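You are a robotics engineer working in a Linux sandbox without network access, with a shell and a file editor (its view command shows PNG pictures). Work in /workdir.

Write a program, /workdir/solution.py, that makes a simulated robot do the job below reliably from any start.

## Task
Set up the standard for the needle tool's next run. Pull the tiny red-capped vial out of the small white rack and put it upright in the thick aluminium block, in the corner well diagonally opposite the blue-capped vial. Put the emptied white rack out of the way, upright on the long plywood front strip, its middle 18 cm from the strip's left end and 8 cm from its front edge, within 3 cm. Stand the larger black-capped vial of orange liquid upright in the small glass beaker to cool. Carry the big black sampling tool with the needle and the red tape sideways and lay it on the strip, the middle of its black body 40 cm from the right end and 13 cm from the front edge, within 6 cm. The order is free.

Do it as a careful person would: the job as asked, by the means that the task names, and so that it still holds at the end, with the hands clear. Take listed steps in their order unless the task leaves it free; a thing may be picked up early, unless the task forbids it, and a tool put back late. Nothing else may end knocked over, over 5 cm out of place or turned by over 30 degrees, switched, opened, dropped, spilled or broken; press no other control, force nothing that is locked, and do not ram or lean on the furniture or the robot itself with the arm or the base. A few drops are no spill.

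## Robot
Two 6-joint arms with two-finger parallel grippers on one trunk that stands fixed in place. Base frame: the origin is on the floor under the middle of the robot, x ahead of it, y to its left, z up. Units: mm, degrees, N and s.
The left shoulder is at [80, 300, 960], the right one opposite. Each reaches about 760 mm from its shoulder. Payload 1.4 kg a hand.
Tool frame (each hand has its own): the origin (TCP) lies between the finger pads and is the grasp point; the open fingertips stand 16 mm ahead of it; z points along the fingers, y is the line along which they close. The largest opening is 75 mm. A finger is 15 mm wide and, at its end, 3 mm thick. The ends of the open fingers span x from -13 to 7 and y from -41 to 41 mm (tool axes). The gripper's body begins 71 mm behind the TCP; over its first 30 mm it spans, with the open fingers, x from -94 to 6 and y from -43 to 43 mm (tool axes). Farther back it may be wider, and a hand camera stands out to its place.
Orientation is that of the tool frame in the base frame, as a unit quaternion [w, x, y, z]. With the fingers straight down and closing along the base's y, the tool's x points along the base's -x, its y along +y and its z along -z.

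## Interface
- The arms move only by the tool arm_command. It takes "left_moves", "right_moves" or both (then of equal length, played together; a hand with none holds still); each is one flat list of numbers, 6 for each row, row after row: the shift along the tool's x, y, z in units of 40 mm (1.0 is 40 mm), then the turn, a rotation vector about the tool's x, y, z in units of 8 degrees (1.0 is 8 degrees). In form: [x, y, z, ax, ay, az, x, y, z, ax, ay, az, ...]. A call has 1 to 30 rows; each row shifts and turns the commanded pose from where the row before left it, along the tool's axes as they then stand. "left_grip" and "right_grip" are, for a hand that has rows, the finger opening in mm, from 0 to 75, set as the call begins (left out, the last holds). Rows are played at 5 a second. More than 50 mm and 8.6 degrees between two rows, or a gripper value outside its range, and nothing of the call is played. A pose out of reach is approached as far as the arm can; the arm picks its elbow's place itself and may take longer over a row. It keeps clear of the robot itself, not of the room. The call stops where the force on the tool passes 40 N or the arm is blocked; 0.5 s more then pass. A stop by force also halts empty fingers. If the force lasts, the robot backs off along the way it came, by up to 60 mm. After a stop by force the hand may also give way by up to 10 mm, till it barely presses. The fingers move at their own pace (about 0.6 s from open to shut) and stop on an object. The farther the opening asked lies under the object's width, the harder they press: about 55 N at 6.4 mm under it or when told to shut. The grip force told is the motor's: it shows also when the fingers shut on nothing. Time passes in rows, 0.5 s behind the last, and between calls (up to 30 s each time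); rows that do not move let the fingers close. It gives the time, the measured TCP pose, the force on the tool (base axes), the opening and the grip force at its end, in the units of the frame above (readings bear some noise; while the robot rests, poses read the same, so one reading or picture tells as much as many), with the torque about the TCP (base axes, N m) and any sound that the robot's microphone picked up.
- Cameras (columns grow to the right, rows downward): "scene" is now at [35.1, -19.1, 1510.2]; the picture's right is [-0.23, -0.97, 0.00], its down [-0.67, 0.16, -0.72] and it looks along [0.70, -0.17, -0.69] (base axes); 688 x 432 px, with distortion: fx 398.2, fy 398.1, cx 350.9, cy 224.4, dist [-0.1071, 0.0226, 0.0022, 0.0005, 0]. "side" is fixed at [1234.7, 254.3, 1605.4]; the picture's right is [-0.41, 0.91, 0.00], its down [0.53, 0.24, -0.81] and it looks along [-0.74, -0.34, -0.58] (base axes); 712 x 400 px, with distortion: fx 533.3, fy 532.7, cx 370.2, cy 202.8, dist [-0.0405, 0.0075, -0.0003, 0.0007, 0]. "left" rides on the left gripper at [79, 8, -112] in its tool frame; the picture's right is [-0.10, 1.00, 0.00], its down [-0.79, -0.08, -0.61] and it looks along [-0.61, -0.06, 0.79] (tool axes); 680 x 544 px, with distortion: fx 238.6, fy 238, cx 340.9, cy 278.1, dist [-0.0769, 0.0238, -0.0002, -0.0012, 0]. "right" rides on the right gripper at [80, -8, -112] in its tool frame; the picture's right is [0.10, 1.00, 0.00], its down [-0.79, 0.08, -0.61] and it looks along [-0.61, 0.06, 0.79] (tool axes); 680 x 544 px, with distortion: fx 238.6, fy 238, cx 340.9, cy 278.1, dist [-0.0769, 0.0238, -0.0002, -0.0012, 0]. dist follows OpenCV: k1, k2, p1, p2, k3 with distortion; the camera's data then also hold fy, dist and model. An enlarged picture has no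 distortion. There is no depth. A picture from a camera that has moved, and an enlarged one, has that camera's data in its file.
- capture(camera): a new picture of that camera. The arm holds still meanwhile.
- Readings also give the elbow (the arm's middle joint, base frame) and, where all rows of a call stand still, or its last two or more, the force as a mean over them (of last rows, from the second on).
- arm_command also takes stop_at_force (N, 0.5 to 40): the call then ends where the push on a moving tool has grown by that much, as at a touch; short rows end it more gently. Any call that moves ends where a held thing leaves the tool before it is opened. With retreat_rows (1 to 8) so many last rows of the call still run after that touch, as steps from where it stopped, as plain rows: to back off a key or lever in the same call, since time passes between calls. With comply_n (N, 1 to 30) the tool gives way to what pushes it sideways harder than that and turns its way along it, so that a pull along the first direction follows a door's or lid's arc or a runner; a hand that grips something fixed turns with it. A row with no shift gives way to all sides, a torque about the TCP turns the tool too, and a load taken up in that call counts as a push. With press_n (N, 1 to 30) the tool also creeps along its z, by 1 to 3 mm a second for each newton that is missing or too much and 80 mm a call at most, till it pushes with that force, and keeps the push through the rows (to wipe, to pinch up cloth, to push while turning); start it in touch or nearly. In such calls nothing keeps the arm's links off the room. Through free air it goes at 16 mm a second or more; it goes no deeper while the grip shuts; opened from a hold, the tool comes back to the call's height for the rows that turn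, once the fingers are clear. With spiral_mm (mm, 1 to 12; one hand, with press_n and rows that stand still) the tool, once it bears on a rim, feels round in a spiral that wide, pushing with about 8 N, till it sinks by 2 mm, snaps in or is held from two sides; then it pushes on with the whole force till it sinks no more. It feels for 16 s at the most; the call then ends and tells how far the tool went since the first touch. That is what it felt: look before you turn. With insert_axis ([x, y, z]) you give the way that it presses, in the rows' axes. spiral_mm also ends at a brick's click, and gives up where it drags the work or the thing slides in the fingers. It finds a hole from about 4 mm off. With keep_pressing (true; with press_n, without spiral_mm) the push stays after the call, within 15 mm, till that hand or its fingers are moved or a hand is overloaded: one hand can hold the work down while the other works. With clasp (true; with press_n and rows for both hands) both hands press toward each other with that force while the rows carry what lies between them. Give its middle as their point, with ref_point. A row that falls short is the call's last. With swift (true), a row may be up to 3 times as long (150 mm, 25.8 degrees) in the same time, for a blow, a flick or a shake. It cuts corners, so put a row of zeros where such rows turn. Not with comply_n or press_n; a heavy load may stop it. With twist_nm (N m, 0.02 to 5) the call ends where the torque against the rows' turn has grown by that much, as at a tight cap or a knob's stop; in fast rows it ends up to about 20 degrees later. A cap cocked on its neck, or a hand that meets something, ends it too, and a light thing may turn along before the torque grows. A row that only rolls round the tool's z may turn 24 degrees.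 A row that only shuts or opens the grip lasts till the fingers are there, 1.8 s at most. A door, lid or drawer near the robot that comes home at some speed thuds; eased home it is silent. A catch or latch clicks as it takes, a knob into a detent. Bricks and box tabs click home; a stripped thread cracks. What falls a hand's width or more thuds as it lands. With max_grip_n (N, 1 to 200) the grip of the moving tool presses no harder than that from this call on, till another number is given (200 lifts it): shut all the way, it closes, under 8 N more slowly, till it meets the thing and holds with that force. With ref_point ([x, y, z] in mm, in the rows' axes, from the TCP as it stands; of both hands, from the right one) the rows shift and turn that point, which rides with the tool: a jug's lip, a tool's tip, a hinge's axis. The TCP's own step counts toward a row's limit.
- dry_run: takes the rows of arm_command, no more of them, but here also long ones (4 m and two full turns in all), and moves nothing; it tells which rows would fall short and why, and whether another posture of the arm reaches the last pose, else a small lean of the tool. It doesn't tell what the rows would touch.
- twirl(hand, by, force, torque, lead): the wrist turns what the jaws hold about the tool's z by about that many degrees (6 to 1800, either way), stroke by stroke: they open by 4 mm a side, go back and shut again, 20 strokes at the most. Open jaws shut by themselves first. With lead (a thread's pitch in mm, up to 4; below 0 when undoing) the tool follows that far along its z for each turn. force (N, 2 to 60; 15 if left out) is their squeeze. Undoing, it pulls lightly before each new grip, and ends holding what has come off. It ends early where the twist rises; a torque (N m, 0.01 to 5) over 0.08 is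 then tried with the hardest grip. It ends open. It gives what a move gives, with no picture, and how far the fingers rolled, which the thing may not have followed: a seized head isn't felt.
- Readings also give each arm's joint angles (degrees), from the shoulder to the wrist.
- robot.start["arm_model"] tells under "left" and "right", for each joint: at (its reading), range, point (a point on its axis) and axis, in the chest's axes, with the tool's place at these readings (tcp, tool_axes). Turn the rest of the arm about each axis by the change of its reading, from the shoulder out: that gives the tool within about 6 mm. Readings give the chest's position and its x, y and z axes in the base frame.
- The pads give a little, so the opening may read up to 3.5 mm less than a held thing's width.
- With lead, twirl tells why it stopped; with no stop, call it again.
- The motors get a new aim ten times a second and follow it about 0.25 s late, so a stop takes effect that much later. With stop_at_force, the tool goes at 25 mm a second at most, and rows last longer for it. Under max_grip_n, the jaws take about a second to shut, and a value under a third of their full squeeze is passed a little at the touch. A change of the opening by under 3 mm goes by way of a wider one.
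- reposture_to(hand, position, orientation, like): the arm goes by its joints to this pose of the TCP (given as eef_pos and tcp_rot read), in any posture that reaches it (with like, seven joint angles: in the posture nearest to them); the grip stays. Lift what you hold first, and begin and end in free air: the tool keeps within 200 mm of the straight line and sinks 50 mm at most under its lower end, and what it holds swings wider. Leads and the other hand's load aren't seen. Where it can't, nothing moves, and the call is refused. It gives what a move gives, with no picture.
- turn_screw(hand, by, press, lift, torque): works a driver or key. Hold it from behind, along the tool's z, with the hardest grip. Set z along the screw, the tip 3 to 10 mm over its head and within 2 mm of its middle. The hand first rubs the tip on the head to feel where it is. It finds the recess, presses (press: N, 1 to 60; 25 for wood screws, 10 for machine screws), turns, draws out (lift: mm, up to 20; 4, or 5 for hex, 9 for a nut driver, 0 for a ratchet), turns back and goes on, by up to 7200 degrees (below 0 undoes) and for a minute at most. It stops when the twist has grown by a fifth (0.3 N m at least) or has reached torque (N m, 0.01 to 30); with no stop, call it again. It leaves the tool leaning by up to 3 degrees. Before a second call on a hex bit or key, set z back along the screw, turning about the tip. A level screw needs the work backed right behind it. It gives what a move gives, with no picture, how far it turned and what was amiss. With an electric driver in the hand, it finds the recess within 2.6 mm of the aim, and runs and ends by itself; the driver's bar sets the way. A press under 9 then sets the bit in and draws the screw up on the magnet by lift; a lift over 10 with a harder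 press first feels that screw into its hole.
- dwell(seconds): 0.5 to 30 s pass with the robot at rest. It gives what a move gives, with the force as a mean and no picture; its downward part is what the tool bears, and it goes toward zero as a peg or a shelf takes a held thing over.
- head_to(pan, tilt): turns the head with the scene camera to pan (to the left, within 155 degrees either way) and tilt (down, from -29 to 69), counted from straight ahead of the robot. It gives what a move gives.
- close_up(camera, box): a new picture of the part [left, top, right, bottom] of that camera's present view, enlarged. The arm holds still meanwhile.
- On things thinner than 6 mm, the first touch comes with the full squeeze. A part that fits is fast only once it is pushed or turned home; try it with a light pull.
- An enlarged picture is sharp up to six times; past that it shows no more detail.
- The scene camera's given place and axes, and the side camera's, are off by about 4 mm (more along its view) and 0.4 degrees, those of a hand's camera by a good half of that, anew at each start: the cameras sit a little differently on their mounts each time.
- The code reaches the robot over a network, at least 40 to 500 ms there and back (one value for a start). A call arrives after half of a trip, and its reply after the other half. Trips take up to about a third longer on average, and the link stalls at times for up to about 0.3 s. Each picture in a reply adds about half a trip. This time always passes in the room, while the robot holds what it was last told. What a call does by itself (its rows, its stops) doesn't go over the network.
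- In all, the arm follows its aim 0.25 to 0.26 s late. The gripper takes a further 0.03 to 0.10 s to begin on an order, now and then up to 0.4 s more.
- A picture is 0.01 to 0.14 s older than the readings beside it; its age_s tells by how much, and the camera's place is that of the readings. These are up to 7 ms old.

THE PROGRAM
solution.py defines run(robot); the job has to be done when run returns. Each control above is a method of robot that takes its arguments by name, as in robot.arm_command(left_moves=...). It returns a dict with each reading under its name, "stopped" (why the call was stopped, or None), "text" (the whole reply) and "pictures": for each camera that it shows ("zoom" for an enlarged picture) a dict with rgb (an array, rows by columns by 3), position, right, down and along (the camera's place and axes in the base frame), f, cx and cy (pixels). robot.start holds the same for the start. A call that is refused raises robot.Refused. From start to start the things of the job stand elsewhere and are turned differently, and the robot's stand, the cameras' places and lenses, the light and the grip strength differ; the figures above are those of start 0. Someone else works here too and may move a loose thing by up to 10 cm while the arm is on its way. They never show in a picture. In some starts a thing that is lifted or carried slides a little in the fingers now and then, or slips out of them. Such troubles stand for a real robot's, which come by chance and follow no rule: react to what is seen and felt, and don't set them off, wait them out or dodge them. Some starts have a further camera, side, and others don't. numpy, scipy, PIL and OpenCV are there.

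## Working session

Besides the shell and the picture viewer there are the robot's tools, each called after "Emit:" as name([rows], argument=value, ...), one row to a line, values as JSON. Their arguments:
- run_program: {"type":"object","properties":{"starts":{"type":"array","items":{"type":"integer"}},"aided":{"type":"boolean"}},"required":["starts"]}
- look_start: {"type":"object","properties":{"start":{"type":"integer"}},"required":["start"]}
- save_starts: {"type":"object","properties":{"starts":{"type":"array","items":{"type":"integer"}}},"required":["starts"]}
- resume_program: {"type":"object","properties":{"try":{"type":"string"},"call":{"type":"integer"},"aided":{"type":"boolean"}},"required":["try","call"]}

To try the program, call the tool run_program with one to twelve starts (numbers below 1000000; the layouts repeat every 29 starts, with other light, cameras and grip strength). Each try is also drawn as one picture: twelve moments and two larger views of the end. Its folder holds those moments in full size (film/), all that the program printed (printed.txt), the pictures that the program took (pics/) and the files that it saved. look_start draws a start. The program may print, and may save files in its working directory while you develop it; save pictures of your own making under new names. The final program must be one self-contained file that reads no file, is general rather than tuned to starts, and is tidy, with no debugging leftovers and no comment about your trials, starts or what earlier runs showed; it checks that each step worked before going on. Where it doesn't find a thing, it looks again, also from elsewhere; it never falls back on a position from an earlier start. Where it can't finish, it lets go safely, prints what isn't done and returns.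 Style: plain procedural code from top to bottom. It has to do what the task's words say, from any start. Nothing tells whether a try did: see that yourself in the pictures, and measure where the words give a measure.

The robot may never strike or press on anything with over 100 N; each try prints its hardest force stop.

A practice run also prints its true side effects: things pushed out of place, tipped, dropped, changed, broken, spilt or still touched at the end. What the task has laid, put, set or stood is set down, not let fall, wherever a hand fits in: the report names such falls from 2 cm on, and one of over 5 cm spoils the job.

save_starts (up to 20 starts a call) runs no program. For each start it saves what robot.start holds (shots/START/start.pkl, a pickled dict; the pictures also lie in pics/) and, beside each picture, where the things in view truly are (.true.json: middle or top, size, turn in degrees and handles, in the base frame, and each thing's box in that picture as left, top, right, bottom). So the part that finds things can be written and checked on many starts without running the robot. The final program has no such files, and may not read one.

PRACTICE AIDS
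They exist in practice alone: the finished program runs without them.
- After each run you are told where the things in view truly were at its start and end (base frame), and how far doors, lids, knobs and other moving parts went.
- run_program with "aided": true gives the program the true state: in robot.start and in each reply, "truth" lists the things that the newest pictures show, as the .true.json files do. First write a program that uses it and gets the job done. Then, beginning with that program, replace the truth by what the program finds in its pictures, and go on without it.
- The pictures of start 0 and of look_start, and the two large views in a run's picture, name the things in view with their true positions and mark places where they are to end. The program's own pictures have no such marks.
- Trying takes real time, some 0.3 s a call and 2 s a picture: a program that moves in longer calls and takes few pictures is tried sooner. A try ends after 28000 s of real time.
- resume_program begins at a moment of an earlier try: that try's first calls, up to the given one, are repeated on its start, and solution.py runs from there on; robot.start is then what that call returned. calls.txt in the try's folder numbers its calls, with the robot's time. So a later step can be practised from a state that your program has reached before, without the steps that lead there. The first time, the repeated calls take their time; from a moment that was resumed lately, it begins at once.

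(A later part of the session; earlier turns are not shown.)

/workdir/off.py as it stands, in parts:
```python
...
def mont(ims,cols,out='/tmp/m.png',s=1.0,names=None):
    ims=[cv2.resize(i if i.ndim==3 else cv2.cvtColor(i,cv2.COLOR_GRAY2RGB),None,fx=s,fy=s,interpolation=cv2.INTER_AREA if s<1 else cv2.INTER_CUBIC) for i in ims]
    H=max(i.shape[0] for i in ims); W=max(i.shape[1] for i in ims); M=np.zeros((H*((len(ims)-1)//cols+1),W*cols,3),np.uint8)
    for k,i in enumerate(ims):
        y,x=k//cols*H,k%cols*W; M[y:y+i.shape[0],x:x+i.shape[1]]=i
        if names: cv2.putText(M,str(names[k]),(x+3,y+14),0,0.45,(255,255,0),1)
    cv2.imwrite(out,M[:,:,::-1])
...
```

```bash
cd /workdir && sed -n 1040,1340p solution.py
```

```text
def cool_orange_vial(arm):
    held_at, cap_in_beaker = np.array([1.0, 0, 8]), np.array([0, 0, GLASS_TOP - 1.5])
    cap = place([0, 0, GLASS_TOP - 5.5], state.things['orange vial'])
    visits = [(cap, 'orange vial', None), (place(cap_in_beaker, state.things['beaker']), 'beaker', None)]
    merit, lean, heading = best_hold(arm, visits, held_at, 40, range(34, 60, 3))
    check_reach(merit)
    axes = hand_axes(lean, heading)
    reach_for(arm, 'orange vial', cap - axes @ held_at, axes, 44)
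    go(arm, cap - axes @ held_at, axes, 6, FINE)
    grasp(arm, 20.3, 30)
    del state.things['orange vial']
    lift(arm, cap, [cap - 57 * UP, cap - 30 * UP], 11, 20)
    axes = bring_over(arm, 'beaker', cap_in_beaker, 85, 45)
    tcp = place(cap_in_beaker, state.things['beaker']) - axes @ arm.hold.at - 3 * level_ahead(axes)
    go(arm, *within_reach(arm, tcp + 85 * UP, axes), 12, ROUGH)
    go(arm, tcp + 8 * UP, axes, 8, FAIR)
    if touch_down(arm, tcp, axes) > 20:
        raise Trouble('the vial does not go into the beaker')
    release(arm, 31)


def orange_vial_in_beaker():
    view = find_small('block', 'rack', 'orange vial')
    beaker = find_in(view, 'beaker', *strip_ranges())
    if beaker is not None:
        state.things['beaker'] = beaker
    elif distance(state.things['orange vial'], state.things['beaker']) > 30:
        find_small('beaker')
    return distance(state.things['orange vial'], state.things['beaker']) < 30


# ---------------------------------------------------------------- the red vial

CORNER_WELLS = grid((-27, 27), (-45, 45), WELL_FLOOR + SMALL_VIAL)
# Offsets (ahead along the arm, aside) at which to feel for a hole.
# The soft arm slips ahead as it presses, so they start short.
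FEELERS = np.array([(0, 0), (0, 2), (0, -2), (-3, 0), (3, 0), (-3, 2), (-3, -2), (3, 2), (3, -2), (0, 4), (0, -4),
                    (-6, 0), (6, 0), (-6, 2), (-6, -2), (-3, 4), (-3, -4)]) - [1.8, 0]


def target_well(view):
    """The top of a cap in the corner well diagonally opposite the blue cap, in the block's frame."""
    index, strength = strongest(view, 'blue', place(CORNER_WELLS, state.things['block']))
    if strength < 0.4:
        raise Trouble('the blue-capped vial is not to be seen')
    return CORNER_WELLS[index] * [-1, -1, 1]


def red_hole():
    """The top of the red cap, in the rack's frame."""
    caps = RACK_HOLES + (RED_TOP - RACK_TOP) * UP
    index, strength = strongest(inspect('rack'), 'red', place(caps, state.things['rack']))
    if strength < 0.4:
        raise Trouble('the red-capped vial is not in the rack')
    return caps[index]


def insert(arm, name, spot, depth):
    """Stand the small vial in a hole. Where it lands on the rim, lift it and try a little ahead or aside."""
    axes = bring_over(arm, name, spot, depth + 29, 0)
    go(arm, place(spot, state.things[name]) - axes @ arm.hold.at + (depth + 8) * UP, axes, 6, FAIR)
    try:
        sight(arm, name)
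    except Trouble:
        # From this low the beaker may hide the holes, so look from above once more.
        axes = bring_over(arm, name, spot, depth + 29, 0)
    for ahead, aside in FEELERS:
        tcp = place(spot, state.things[name]) - axes @ arm.hold.at + yawed(arm.aim[0]) @ [ahead, aside, 0]
        go(arm, tcp + (depth + 6) * UP, axes, 4, EXACT)
        move(arm, tcp + (depth - 12) * UP, axes, 2.5)
        check_grip(arm)
        if true_pose(arm)[0][2] < tcp[2] + depth - 4 and touch_down(arm, tcp, axes) < depth / 2:
            release(arm, 24)
            return
        bear(arm, 0)
    raise Trouble('the vial does not go into the %s' % name)


def move_red_vial(arm):
    held_at = np.array([1.5, 0, 9])
    well, hole = target_well(inspect('block')) - 3 * UP, red_hole() - 3 * UP
    cap = place(hole, state.things['rack'])
    visits = [(cap, 'rack', None), (place(well, state.things['block']), 'block', None)]
    merit, lean, heading = best_hold(arm, visits, held_at, 30, range(40, 68, 2))
    check_reach(merit)
    axes = hand_axes(lean, heading)
    reach_for(arm, 'rack', cap - axes @ held_at, axes, 30)
    cap = place(hole, state.things['rack'])
    go(arm, cap - axes @ held_at, axes, 6, FINE)
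    grasp(arm, 11.7, 30)
    lift(arm, cap, [cap - 26 * UP], 6, 32)
    try:
        insert(arm, 'block', well, BLOCK_TOP - WELL_FLOOR)
    except Trouble:
        if holds(arm):
            insert(arm, 'rack', hole, RACK_TOP - RED_TOP + SMALL_VIAL)
        raise


def red_vial_in_block():
    find_small('block', 'rack')
    view = inspect('block')
    _, strength = strongest(view, 'red', [place(target_well(view), state.things['block'])])
    return strength > 0.4


# ---------------------------------------------------------------- the rack

def rack_goal():
    return np.r_[state.things['left end'][:2] + [80, -180], 0]


def clear_rack_away(arm):
    pose, goal = state.things['rack'], rack_goal()
    options = []
    for along in (-20, 0, -35, 20):
        spot = (along, 0, TABLE + 5)
        visits = [(place(spot, pose), 'rack', [pose[2]]), (place(spot, goal), 'rack', [0])]
        merit, lean, _ = best_hold(arm, visits, FINGER_CORNER, 75, range(30, 62, 2))
        options.append((merit - 0.1 * abs(along + 20), lean, spot))
    merit, lean, spot = max(options)
    check_reach(merit)
    axes = hand_axes(lean, pose[2])
    reach_for(arm, 'rack', place(spot, pose) - axes @ FINGER_CORNER, axes, 75)
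    axes = hand_axes(lean, pose[2])
    go(arm, place(spot, pose) - axes @ FINGER_CORNER, axes, 6, FAIR)
    grasp(arm, 61.5, 30)
    del state.things['rack']
    lift(arm, place(spot, pose), place(grid((-41, 0, 41), (-23, 23), TABLE + 8), pose), 8, 18)
    axes = yawed(-pose[2]) @ arm.hold.axes
    tcp = place(spot, goal) - axes @ arm.hold.at
    travel(arm, tcp + 18 * UP, axes, pace=15, margin=5)
    check_grip(arm)
    go(arm, tcp + 10 * UP, axes, 6, ROUGH)
    touch_down(arm, tcp, axes)
    release(arm, 75)


def rack_out_of_the_way():
    find_small('rack')
    return distance(state.things['rack'], rack_goal()) < 18


# ---------------------------------------------------------------- the sampling tool

TOOL_WEIGHT = 10.0
TOOL_BALANCE = np.array([12, -30, TABLE + 28])


def tab_points_away(pose):
    return abs(wrapped(pose[2])) < 90


def tool_goal():
    """The tool's pose where it is to lie, square to the strip."""
    yaw = 0 if tab_points_away(state.things['tool']) else 180
    return np.r_[state.things['right end'][:2] + [130, 400] - place(TOOL_MIDDLE, (0, 0, yaw))[:2], yaw]


def tab_hold(pose, lean):
    """The hand's pose on the tool's mounting tab. Where that points away, the fingers must clear the vials' cradle."""
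    axes, slant = hand_axes(lean, wrapped(pose[2], 180)), np.radians(lean)
    along = 39 + 17.5 * np.tan(slant) + 3 / np.cos(slant) if tab_points_away(pose) else 54
    return place([along, -63, TOOL_TOP + 9], pose) - axes @ FINGER_CORNER, axes


def tab_lean(arm, *poses):
    """The best lean at which the hand reaches the tab in all these poses of the tool, or None."""
    for lean in range(45, 61) if tab_points_away(poses[0]) else range(60, 24, -1):
        if all(reachable(arm, tcp + 10 * UP, axes) for tcp, axes in (tab_hold(pose, lean) for pose in poses)):
            return lean
    return None


def wall_hold(pose):
    """The hand's pose on the near corner of the cradle's end wall."""
    axes = hand_axes(50, pose[2])
    return place([-40, -52.5, TOOL_TOP + 27], pose) - 16 * axes[:, 2], axes


def draw_tool_nearer(arm):
    """Slide the tool toward the shoulder until its tab is well within reach."""
    pose = state.things['tool']
    way = np.r_[arm.root[:2] - pose[:2], 0] / distance(arm.root, pose)
    length = next((length for length in range(10, 160, 5) if tab_lean(arm, pose + length * way)), 150) + 15
    tcp, axes = wall_hold(pose)
    travel(arm, tcp + 25 * UP - 15 * level_ahead(axes), axes, grip=22)
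    sight(arm, 'tool')
    tcp, axes = wall_hold(pose)
    go(arm, tcp - 8 * axes[:, 2], axes, 6, FINE)
    move(arm, tcp + 1.5 * axes[:, 2], axes, 3)
    grasp(arm, 5.5, 200)
    tcp = true_pose(arm)[0]
    go(arm, tcp + length * way, axes, 5, (4, 4, 8), tries=2)
    pose[:2] += (true_pose(arm)[0] - tcp)[:2]
    release(arm, 22)
    back_off(arm)


def look_at_tool(arm):
    pose = state.things['tool']
    axes = hand_axes(45, wrapped(pose[2], 180))
    tcp = place([0, -63, TOOL_TOP + 100], pose) - (30 if tab_points_away(pose) else 80) * level_ahead(axes)
    unfold(arm, tcp)
    travel(arm, tcp + elsewhere(arm), axes, grip=45)
    sight(arm, 'tool', wide=True)


def heave(arm, pose, goal):
    """Take up the tool's weight, carry it slowly to its goal and lower it."""
    tcp, axes = true_pose(arm)
    arm.balance = (place(TOOL_BALANCE, pose) - tcp) @ axes
    turned = yawed(goal[2] - pose[2])
    end, end_axes = place((tcp - place([0, 0, 0], pose)) @ yawed(pose[2]), goal), turned @ axes
    rise = 48 * UP - 22 * level_ahead(axes) if tab_points_away(pose) else 54 * UP
    across = line(arm, (tcp + rise, axes), (end + turned @ rise, end_axes))
    path = [*(joints_for(arm, tcp + share * rise, axes) for share in (0, 0, 0, 0, 0.1, 0.3, 0.6, 1)),
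            *np.array(across)[np.linspace(0, len(across) - 1, min(len(across), 16)).astype(int)],
            *(joints_for(arm, end + share * turned @ rise, end_axes) for share in (0.7, 0.4, 0.2, 0.1, 0, 0))]
    shares = np.r_[0.15, 0.3, 0.45, 0.6, 0.8, 0.95, np.ones(len(path) - 10), 0.9, 0.8, 0.6, 0.4]
    play(arm, np.array(path) + arm.trim, weights=TOOL_WEIGHT * shares, stop_at_force=40)
    check_grip(arm)


def carry_tool(arm):
    pose, spare = state.things['tool'], np.array([5, 0, 0])
    look_at_tool(arm)
    for _ in range(2):
        if not tab_lean(arm, pose + spare):
            draw_tool_nearer(arm)
            look_at_tool(arm)
    goal = tool_goal()
    goal[0] -= next((less for less in range(0, 35, 5) if tab_lean(arm, pose + spare, goal + spare - [less, 0, 0])), 0)
    lean = tab_lean(arm, pose + spare, goal + spare)
    if not lean:
        raise Trouble('it is out of reach')
    tcp, axes = tab_hold(pose, lean)
    go(arm, *within_reach(arm, tcp + 45 * UP - 20 * level_ahead(axes), axes), 12, ROUGH)
    sight(arm, 'tool')
    tcp, axes = tab_hold(pose, lean)
    go(arm, tcp + 15 * UP, axes, 8, ROUGH)
    go(arm, tcp, axes, 5, FAIR)
    grasp(arm, 25.7, 200)
    heave(arm, pose, goal)
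    lay_down(arm)
    release(arm, 45)


def tool_laid_aside():
    find_tool()
    return distance(place(TOOL_MIDDLE, state.things['tool']), place(TOOL_MIDDLE, tool_goal())) < 42


# ---------------------------------------------------------------- the whole job

def get_ready(arms):
    for arm in arms:
        park(arm)
    find_strip()
    find_small('block', 'rack', 'beaker', 'orange vial')
    find_tool()
    for arm in arms:
        calibrate(arm)
        park(arm)


def see_to(task, arm, step, is_done, tries=5):
    """Try a step until the head camera shows it done. Tells whether it is."""
    for attempt in range(tries + 1):
        try:
            withdraw(arm)
            if is_done():
                return True
            if attempt < tries:
                step(arm)
        except (Trouble, state.robot.Refused) as trouble:
            print('Trouble with %s: %s.' % (task, trouble))
    return False


def run(robot):
    state.robot, state.reading, state.things = robot, robot.start, {}
    left, right = new_arm('left', 1), new_arm('right', -1)
    state.arms = {'left': left, 'right': right}
    try:
        get_ready((left, right))
    except (Trouble, robot.Refused) as trouble:
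        print('Nothing is done: %s.' % trouble)
        return
    jobs = [('standing the orange vial in the beaker', left, cool_orange_vial, orange_vial_in_beaker),
            ('moving the red-capped vial to the block', left, move_red_vial, red_vial_in_block),
            ('putting the emptied rack away', left, clear_rack_away, rack_out_of_the_way),
            ('laying the sampling tool aside', right, carry_tool, tool_laid_aside)]
    failed = {}
    # The second pass makes sure that everything still holds at the end.
    for task, arm, step, is_done in 2 * jobs:
        rack_is_full = step is clear_rack_away and move_red_vial in failed
        if step not in failed and (rack_is_full or not see_to(task, arm, step, is_done)):
            failed[step] = task
    print('Not done: %s.' % '; '.join(failed.values()) if failed else 'All is done.')
```

```bash
cd /workdir && python - <<'E'
exec(open('off.py').read())
d='runs/049_start173/pics/'
n=['130_scene','132_left','135_left','136_zoom','142_scene','144_scene']
ims=[cv2.resize(cv2.imread(d+k+'.png')[:,:,::-1],(680,480)) for k in n]
mont(ims,3,s=0.7,names=n)
E
```

```text
(no output)
```

```bash
cd /workdir && sed -n 1,460p solution.py
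```

```text
"""Set up the standard for the needle tool's next run.

The head camera finds the things by matching their shapes and colours. The hand camera then shows where the soft arm
truly is before each grasp and each placing. Every step is checked with the head camera and tried again if need be.
Lengths are in mm and angles in degrees; a thing's pose is (x, y, yaw) on the strip.
"""
from types import SimpleNamespace

import cv2
import numpy as np
from scipy.optimize import least_squares
from scipy.spatial.transform import Rotation

TABLE = 907.0
UP = np.array([0.0, 0.0, 1.0])
state = SimpleNamespace(robot=None, reading=None, arms={}, things={})


class Trouble(Exception):
    """A step did not work out."""


# ---------------------------------------------------------------- geometry

def turn(vector):
    return Rotation.from_rotvec(np.radians(vector)).as_matrix()


def turn_of(matrix):
    return np.degrees(Rotation.from_matrix(matrix).as_rotvec())


def yawed(angle):
    return turn([0, 0, angle])


def wrapped(angle, period=360):
    return (angle + period / 2) % period - period / 2


def distance(first, second):
    return np.linalg.norm(first[:2] - second[:2])


def hand_axes(lean, heading, roll=0):
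    """Fingers leaning forward from straight down, pointing along a heading, rolled about themselves."""
    return yawed(heading) @ turn([0, 180 - lean, 0]) @ yawed(roll)


def lean_of(axes):
    return np.degrees(np.arccos(-axes[2, 2]))


def heading_of(axes):
    return np.degrees(np.arctan2(axes[1, 2], axes[0, 2]))


def level_ahead(axes):
    return yawed(heading_of(axes))[:, 0]


def place(points, pose):
    """Points of a thing's own frame in the base frame, for a pose (x, y, yaw)."""
    return np.asarray(points, float) @ yawed(pose[2]).T + [pose[0], pose[1], 0]


# ---------------------------------------------------------------- arm model

UPPER_ARM, FOREARM, WRIST_LINK, ELBOW_STRAIGHT = 264.0, 252.2, 74.1, 13.75
WRIST_TO_TCP = np.array([43.9, 0.0, 166.2])
JOINT_LOW = np.array([-100, -80, 22, -84, -84, -115])
JOINT_HIGH = np.array([100, 110, 165, 84, 84, 115])
STIFFNESS = np.array([80, 80, 80, 10, 10, 10.0])
FRICTION = np.array([0.2, 0.65, 0.45, 0.35, 0.3, 0.3])
TREMOR = np.array([0.55, 2.0, -1.6, -1.3, -0.95, 0.8])
SKEW_SPREAD = np.array([0.6, 0.9, 0.9, 1.2, 1.5, 1.5])
MAX_STRETCH = 508.0


def forward(arm, joints):
    """TCP and tool axes for the joints: swing, shoulder, elbow, wrist pitch, yaw and roll."""
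    swing, shoulder, elbow, pitch, yaw, roll = np.radians(joints)
    out = np.array([np.cos(swing), np.sin(swing), 0])
    side = np.array([-np.sin(swing), np.cos(swing), 0])
    upper, fore, last = (np.sin(a) * out + np.cos(a) * UP for a in (
        shoulder, shoulder + elbow - np.radians(ELBOW_STRAIGHT), shoulder + elbow + pitch))
    z = np.cos(yaw) * last + np.sin(yaw) * side
    x = np.cross(side, last)
    x = np.cos(roll) * x + np.sin(roll) * np.cross(z, x)
    axes = np.c_[x, np.cross(z, x), z]
    wrist = arm.root + 20 * out + UPPER_ARM * upper + FOREARM * fore + WRIST_LINK * last
    return wrist + axes @ WRIST_TO_TCP, axes


def inverse(arm, tcp, axes):
    """Joints for a tool pose, and how far the arm stretches for it."""
    wrist = tcp - axes @ WRIST_TO_TCP - arm.root
    swing = np.arctan2(wrist[1], wrist[0])
    out = np.array([np.cos(swing), np.sin(swing), 0])
    side = np.array([-np.sin(swing), np.cos(swing), 0])
    x, z = axes[:, 0], axes[:, 2]
    last = np.arctan2(z @ out, z[2]) % (2 * np.pi)
    ahead = wrist @ out - 20 - WRIST_LINK * np.sin(last)
    above = wrist[2] - WRIST_LINK * np.cos(last)
    stretch = np.hypot(ahead, above)
    bend = np.arccos(np.clip((stretch ** 2 - UPPER_ARM ** 2 - FOREARM ** 2) / (2 * UPPER_ARM * FOREARM), -1, 1))
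    shoulder = np.arctan2(ahead, above) - np.arctan2(FOREARM * np.sin(bend), UPPER_ARM + FOREARM * np.cos(bend))
    elbow = bend + np.radians(ELBOW_STRAIGHT)
    unrolled = np.cos(last) * out - np.sin(last) * UP
    roll = np.arctan2(np.cross(unrolled, x) @ z, unrolled @ x)
    return np.degrees([swing, shoulder, elbow, last - shoulder - elbow, np.arcsin(z @ side), roll]), stretch


def jacobian(arm, joints, point=(0, 0, 0)):
    """Shift (mm) of a point given in tool axes, and turn (degrees) of the tool, per degree of each joint."""
    tcp, axes = forward(arm, joints)
    moved = [forward(arm, joints + 0.01 * unit) for unit in np.eye(6)]
    return np.array([np.r_[p - tcp + (a - axes) @ point, turn_of(a @ axes.T)] for p, a in moved]).T / 0.01


def reachable(arm, tcp, axes, limit=MAX_STRETCH):
    joints, stretch = inverse(arm, tcp - arm.shift, axes)
    return stretch <= limit and np.all(joints > JOINT_LOW) and np.all(joints < JOINT_HIGH)


def read_pose(arm):
    w, x, y, z = state.reading[arm.name + '_tcp_rot']
    return np.array(state.reading[arm.name + '_eef_pos']), Rotation.from_quat([x, y, z, w]).as_matrix()


def read_joints(arm):
    return inverse(arm, *read_pose(arm))[0]


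def true_pose(arm, joints=None):
    """The read pose, corrected by what the hand camera has shown of the joints' skew and the hand's place."""
    tcp, axes = forward(arm, (read_joints(arm) if joints is None else joints) + arm.skew)
    return tcp + arm.shift, axes


def joints_for(arm, tcp, axes):
    if not reachable(arm, tcp, axes, MAX_STRETCH + 5):
        raise Trouble('a pose is out of reach')
    return inverse(arm, tcp - arm.shift, axes)[0] - arm.skew


def opening(arm):
    return state.reading[arm.name + '_opening']


def new_arm(name, side):
    arm = SimpleNamespace(name=name, side=side, root=np.array(state.reading['chest position']) + [60, 300 * side, 0],
                          skew=np.zeros(6), shift=np.zeros(3), trim=np.zeros(6), mount=np.zeros(3),
                          hold=None, weight=0.0, balance=np.zeros(3), misses=0)
    arm.command, arm.aim = read_pose(arm), read_joints(arm)
    return arm


# ---------------------------------------------------------------- moving

# How closely the TCP is to be placed: ahead along the arm, aside and in height.
ROUGH, FAIR, FINE, EXACT = (2.5, 2.5, 5), (1.5, 1.5, 3), (1.2, 1.0, 2), (1.3, 0.6, 3)


def sag(arm, joints, weight):
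    """How far the soft joints must be commanded past their places to bear a weight at the hand's balance point."""
    return np.degrees(np.degrees(weight * jacobian(arm, joints, arm.balance)[2]) / 1000 / STIFFNESS)


def start_afresh(arm):
    """After a stop the arm may have sunk from its commanded pose, so command the pose in which it now is."""
    arm.command, arm.aim, arm.trim, arm.weight = read_pose(arm), read_joints(arm), np.zeros(6), 0.0
    position, orientation, joints = (state.reading[arm.name + key] for key in ('_eef_pos', '_tcp_rot', '_joint angles'))
    state.reading = state.robot.reposture_to(hand=arm.name, position=position, orientation=orientation, like=joints)


def play(arm, path, grip=None, weights=None, **options):
    """Command one row for each set of joints, with the weight that the hand is to bear in that row."""
    if grip is not None:
        options[arm.name + '_grip'] = float(grip)
    if weights is None:
        weights = np.full(len(path), arm.weight)
    for first in range(0, len(path), 30):
        rows, (tcp, axes) = [], arm.command
        for aim, weight in zip(path[first:first + 30], weights[first:]):
            next_tcp, next_axes = forward(arm, aim + (sag(arm, aim, weight) if weight else 0))
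            # The robot rounds each row like this, which would add up to a drift if it were not followed here.
            shift, rotation = np.round((next_tcp - tcp) @ axes, 1), np.round(turn_of(axes.T @ next_axes), 2)
            tcp, axes = tcp + axes @ shift, axes @ turn(rotation)
            rows += [*(shift / 40), *(rotation / 8)]
        state.reading = state.robot.arm_command(**{arm.name + '_moves': [float(v) for v in rows]}, **options)
        arm.command, arm.aim, arm.weight = (tcp, axes), aim, weight
        if state.reading['stopped']:
            reason = state.reading['stopped']
            start_afresh(arm)
            raise Trouble(reason)


def run_through(arm, waypoints, pace, grip=None, rest=0):
    """Move through joint waypoints at an even pace (mm a row), and rest for some rows at the end."""
    points = np.array([arm.aim, *waypoints])
    poses = [forward(arm, joints) for joints in points]
    lengths = [max(np.linalg.norm(p - q), 7 * np.abs(j - k).max(), 6 * np.linalg.norm(turn_of(a.T @ b)), 1e-6)
               for (p, a), (q, b), j, k in zip(poses, poses[1:], points, points[1:])]
    along = np.r_[0, np.cumsum(lengths)]
    stations = np.r_[np.linspace(0, along[-1], int(along[-1] / pace) + 2)[1:], [along[-1]] * rest]
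    play(arm, np.array([np.interp(stations, along, column) for column in points.T]).T, grip)


def line(arm, start, end):
    """Joint waypoints along a straight line between two tool poses."""
    (p, a), (q, b) = start, end
    joints_for(arm, q, b)
    shares = np.linspace(0, 1, int(np.linalg.norm(q - p) / 15) + 2)[1:]
    return [inverse(arm, p + s * (q - p) - arm.shift, a @ turn(s * turn_of(a.T @ b)))[0] - arm.skew for s in shares]


def move(arm, tcp, axes, pace):
    waypoints = np.array(line(arm, true_pose(arm), (tcp, axes)))
    run_through(arm, waypoints + arm.trim + FRICTION * np.clip((waypoints - read_joints(arm)) / 0.5, -1, 1), pace)


def bear(arm, weight):
    """Ease over to bearing another weight; below zero, the hand presses down."""
    rows = int(abs(weight - arm.weight)) + 3
    play(arm, [arm.aim] * rows, weights=np.linspace(arm.weight, weight, rows + 1)[1:])


def swing(arm, joints, grip=None):
    run_through(arm, [joints + arm.trim], 32, grip)


def set_grip(arm, width, **options):
    play(arm, [arm.aim] * 5, width, **options)


def settle(arm, tcp, axes, tolerance, tries=6):
    """Free the joints from their friction with a fading tremor and trim their sag, until the TCP is in place."""
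    goal = joints_for(arm, tcp, axes)
    for _ in range(tries):
        miss = (tcp - true_pose(arm)[0]) @ yawed(goal[0])
        if np.linalg.norm(miss / tolerance) < 1 and np.abs(goal - read_joints(arm))[3:].max() < 1.5:
            break
        play(arm, goal + arm.trim + np.outer(np.linspace(1, 0, 12) * (-1) ** np.arange(12), TREMOR))
        arm.trim = np.clip(arm.trim + 0.7 * (goal - read_joints(arm)), -1.5, 1.5)


def go(arm, tcp, axes, pace, tolerance, tries=6):
    move(arm, tcp, axes, pace)
    settle(arm, tcp, axes, tolerance, tries)


def folded(swing_angle):
    return np.array([swing_angle, -20, 110, 45, 0, 0.0])


def park(arm):
    """Fold the arm above the height of the bench, then swing it out of the head camera's view."""
    if np.abs(read_joints(arm) - folded(60 * arm.side)).max() > 10:
        swing(arm, folded(read_joints(arm)[0]))
        swing(arm, folded(60 * arm.side), grip=75)


# ---------------------------------------------------------------- cameras

def as_view(picture):
    """A picture with its camera as the readings give it."""
    return SimpleNamespace(
        rgb=picture['rgb'], position=np.array(picture['position'], float),
        axes=np.array([picture['right'], picture['down'], picture['along']], float),
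        focal=np.array([picture['f'], picture.get('fy', picture['f'])]),
        centre=np.array([picture['cx'], picture['cy']]), dist=np.array(picture.get('dist', np.zeros(5)), float))


def project(view, points):
    seen = (points - view.position) @ view.axes.T
    flat = seen[..., :2] / np.maximum(seen[..., 2:], 1.0)
    if view.dist.any():
        k1, k2, p1, p2 = view.dist[:4]
        square = np.minimum((flat ** 2).sum(-1, keepdims=True), 5.0)
        flat = flat * (1 + k1 * square + k2 * square ** 2 + 2 * (flat @ [p2, p1])[..., None]) + square * [p2, p1]
    return view.centre + view.focal * flat


def lens(view, scale=1.0):
    return np.array([[view.focal[0] * scale, 0, view.centre[0] * scale],
                     [0, view.focal[1] * scale, view.centre[1] * scale], [0, 0, 1]])


def rays(view, pixels):
    flat = cv2.undistortPoints(np.asarray(pixels, float).reshape(-1, 1, 2), lens(view), view.dist).reshape(-1, 2)
    return np.c_[flat, np.ones(len(flat))] @ view.axes


def on_level(view, pixels, height):
    ways = rays(view, pixels)
    return view.position + ways * (height - view.position[2]) / ways[:, 2:]


def straight_edges(view):
    """For each straight edge in a picture, the normal of its plane through the camera, and its length in pixels."""
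    height, width = view.rgb.shape[:2]
    wide = lens(view, 1.5) * [[0.87, 1, 1], [1, 0.87, 1], [1, 1, 1]]
    size = width * 3 // 2, height * 3 // 2
    maps = cv2.initUndistortRectifyMap(lens(view), view.dist, None, wide, size, cv2.CV_32FC1)
    grey = (16 * np.sqrt(view.rgb.mean(2))).astype(np.uint8)
    grey = cv2.remap(grey, *maps, cv2.INTER_CUBIC, borderMode=cv2.BORDER_REPLICATE)
    ends = cv2.createLineSegmentDetector().detect(grey)[0].reshape(-1, 2, 2).astype(float)
    length = np.linalg.norm(ends[:, 0] - ends[:, 1], axis=1) / 1.3
    ends = np.dstack([(ends - wide[:2, 2]) / np.diag(wide)[:2], np.ones(ends.shape[:2])])
    x, y = ends.mean(1).T[:2]
    on_gripper = ((abs(x) < 0.8) & (y > 0.15) & (y < 0.9)) | ((abs(x) < 0.4) & (y > 0.8))
    pixels = project(view, view.position + 100 * ends @ view.axes)
    inside = np.all((pixels > -15) & (pixels < [width + 15, height + 15]), axis=(1, 2))
    wanted = (length > 14) & inside & ~on_gripper
    if view.camera == 'right':
        # The tool fills much of this hand's view and may lie askew, so its long edges are left out.
        ways = ends.mean(1) @ view.axes
        ways /= np.linalg.norm(ways, axis=1, keepdims=True)
        wanted &= np.min([gap_to(view.position + far * ways, 'tool') for far in range(60, 600, 20)], 0) > 12
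    normals = np.cross(ends[wanted, 0], ends[wanted, 1]) @ view.axes
    return normals / np.linalg.norm(normals, axis=1, keepdims=True), length[wanted]


def room_turn(view, span):
    """The turn that sets a camera true, from the room's straight edges, which run along the base axes."""
    normals, length = straight_edges(view)

    def agreement(turns, spread):
        misfit = np.abs(turns.astype(np.float32) @ normals.T.astype(np.float32)).min(1)
        return (np.minimum(length, 60) / (1 + misfit ** 2 / (spread ** 2 + (0.1 / length) ** 2))).sum(1)

    def polished(guess):
        for spread in (0.01, 0.007, 0.005, 0.005, 0.004, 0.004, 0.003, 0.003):
            turned = normals @ guess.T
            axis = np.abs(turned).argmin(1)
            misfit = turned[np.arange(len(axis)), axis]
            slope = np.cross(turned, np.eye(3)[axis])
            noise = np.hypot(spread, 0.12 / length)
            weight = 1 / noise ** 2 / (1 + (misfit / noise) ** 2) ** 2
            normal_matrix = slope.T @ (slope * weight[:, None]) + 100 * np.eye(3)
            guess = turn(-np.degrees(np.linalg.solve(normal_matrix, slope.T @ (weight * misfit)))) @ guess
        return guess

    steps = np.arange(-span, span + 0.1, 0.75)
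    turns = turn(np.stack(np.meshgrid(steps, steps, steps), -1).reshape(-1, 3))
    finalists = np.array([polished(guess) for guess in turns[np.argsort(-agreement(turns, 0.008))[:12]]])
    best = finalists[agreement(finalists, 0.003).argmax()]
    for axis in np.eye(3):
        turns = turn((np.arange(-span, span + 0.1, 0.1) - turn_of(best) @ axis)[:, None] * axis) @ best
        best = polished(turns[agreement(turns, 0.003).argmax()])
    return best


def hand_view(arm, picture):
    """A hand camera's picture, with the camera where it truly is."""
    view = as_view(picture)
    (read_tcp, read_axes), (tcp, axes) = read_pose(arm), true_pose(arm)
    correction = axes @ read_axes.T
    view.position = tcp + correction @ (view.position - read_tcp) - axes @ arm.mount
    view.axes = view.axes @ correction.T
    view.camera = arm.name
    return view


def take(camera):
    return state.robot.capture(camera=camera)['pictures'][camera]


def hand_look(arm):
    """Take a picture with the hand camera, and learn the joints' skew from it."""
    picture = take(arm.name)
    error = turn_of(room_turn(hand_view(arm, picture), 3 if arm.skew.any() else 9))
    wanted = turn(error) @ true_pose(arm)[1]
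    joints = read_joints(arm)
    for _ in range(2):
        lever = jacobian(arm, joints + arm.skew)[3:] * SKEW_SPREAD
        arm.skew = arm.skew + SKEW_SPREAD * (np.linalg.pinv(lever) @ turn_of(wanted @ true_pose(arm)[1].T))
    return hand_view(arm, picture)


def head_look(target):
    """Turn the head toward a point and take a picture."""
    way = np.asarray(target, float) - [0, 0, 1500]
    state.robot.head_to(pan=float(np.degrees(np.arctan2(way[1], way[0]))),
                        tilt=float(min(65, np.degrees(np.arctan2(-way[2], np.hypot(way[0], way[1]))))))
    view = as_view(take('scene'))
    view.camera = 'scene'
    return view


def enlarge(view, points, margin=1.1):
    """An enlarged picture, from the camera that took this view, of the part that holds the points."""
    height, width = view.rgb.shape[:2]
    pixels = project(view, np.asarray(points, float))
    low, high = pixels.min(0), pixels.max(0)
    share = np.clip(margin * ((high - low) / [width, height]).max(), 1 / 6, 0.95)
    size = share * np.array([width, height])
    corner = np.clip((low + high - size) / 2, 0, [width, height] - size)
    frame = [int(v) for v in (*corner, *(corner + size))]
    picture = state.robot.close_up(camera=view.camera, box=frame)['pictures']['zoom']
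    return as_view(picture) if view.camera == 'scene' else hand_view(state.arms[view.camera], picture)


# ---------------------------------------------------------------- what the things look like
# A thing has marks for the wide search: (colour, spot radius or 0 for an area, full contrast, weight, points),
# and convex parts whose outlines serve the exact fit: (colour, corners, which side of it counts).
# It counts as found where the search scores its likeness and the given share of its outline fits.

def grid(xs, ys, z):
    return np.array([[x, y, z] for x in xs for y in ys], float)


def ring(centre, radius, count=20):
    angles = np.arange(count) * 2 * np.pi / count
    return np.asarray(centre, float) + radius * np.c_[np.cos(angles), np.sin(angles), 0 * angles]


def cylinder(x, y, radius, low, high):
    return np.r_[ring([x, y, low], radius), ring([x, y, high], radius)]


def box(xs, ys, low, high):
    return np.r_[grid(xs, ys, low), grid(xs, ys, high)]


RACK_TOP, BLOCK_TOP, WELL_FLOOR, BEAKER_FLOOR, GLASS_TOP = TABLE + np.array([16, 40, 19, 9.3, 73])
RED_TOP, SMALL_VIAL = TABLE + 38, 35
RACK_HOLES = grid(np.arange(-36, 37, 18), (-18, 0, 18), RACK_TOP)
WELLS = grid(np.arange(-27, 28, 18), np.arange(-45, 46, 18), BLOCK_TOP)
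TOOL_TOP = TABLE + 40
TOOL_SCREWS = np.array([[39.7, -149.6, 1], [-21, -149.6, 1], [59.4, 81.8, 1], [19.2, -84.4, 7],
                        [-27.2, -79.5, 7], [0, -22, 35], [0, 16.2, 35]]) + TOOL_TOP * UP
TOOL_MIDDLE = np.array([10, -34, TABLE + 20.0])
STRIP_LENGTH, STRIP_DEPTH = 1280, 300

ALL_ROUND, NEAR_SIDE, FAR_SIDE = (-1, 1), (0.1, 1), (-1, -0.7)


def fingertips(width):
    """The ends of both fingers, in tool axes."""
    corners = ((5, 0.3, 16), (-6, 0.3, 16), (-20.2, 0.3, 0), (5, 0.3, 0), (5, 3, 16), (5, 5.9, 0))
    return [('dark', np.array([(x, side * (width / 2 + y), z) for x, y, z in corners]), ALL_ROUND) for side in (-1, 1)]


def strip_end(side):
    """The strip seen from the front corner of its left (1) or right (-1) end."""
    inward = -side * np.array([10, 60, 150, 250, 350])
    return SimpleNamespace(
        yaws=[-0.3, 0.3], likeness=0.5, share=0.45,
        marks=[('wood', 0, 1, 1, grid((10, 60, 120), inward[:2], TABLE)),
               ('wood', 0, 1, 1, grid([8], inward, TABLE - 30)),
               ('wood', 0, 1, -1, grid((20, 60, 120), (12 * side, 40 * side), TABLE)),
               ('wood', 0, 1, -1, grid([-10], inward, TABLE - 35))],
        parts=[('light', box((0, STRIP_DEPTH), (0, -side * STRIP_LENGTH), TABLE - 35, TABLE), ALL_ROUND)])


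TOOL_DARK = np.r_[grid((-38, 58), (-105, -60, -15, 30, 78), TOOL_TOP), grid((15, 58), [-146], TOOL_TOP),
                  grid((-38, 10, 58), (-146, 78), TABLE + 5)]
TOOL_BESIDE = np.concatenate([grid(xs, ys, z) for z in (TABLE, TOOL_TOP)
```

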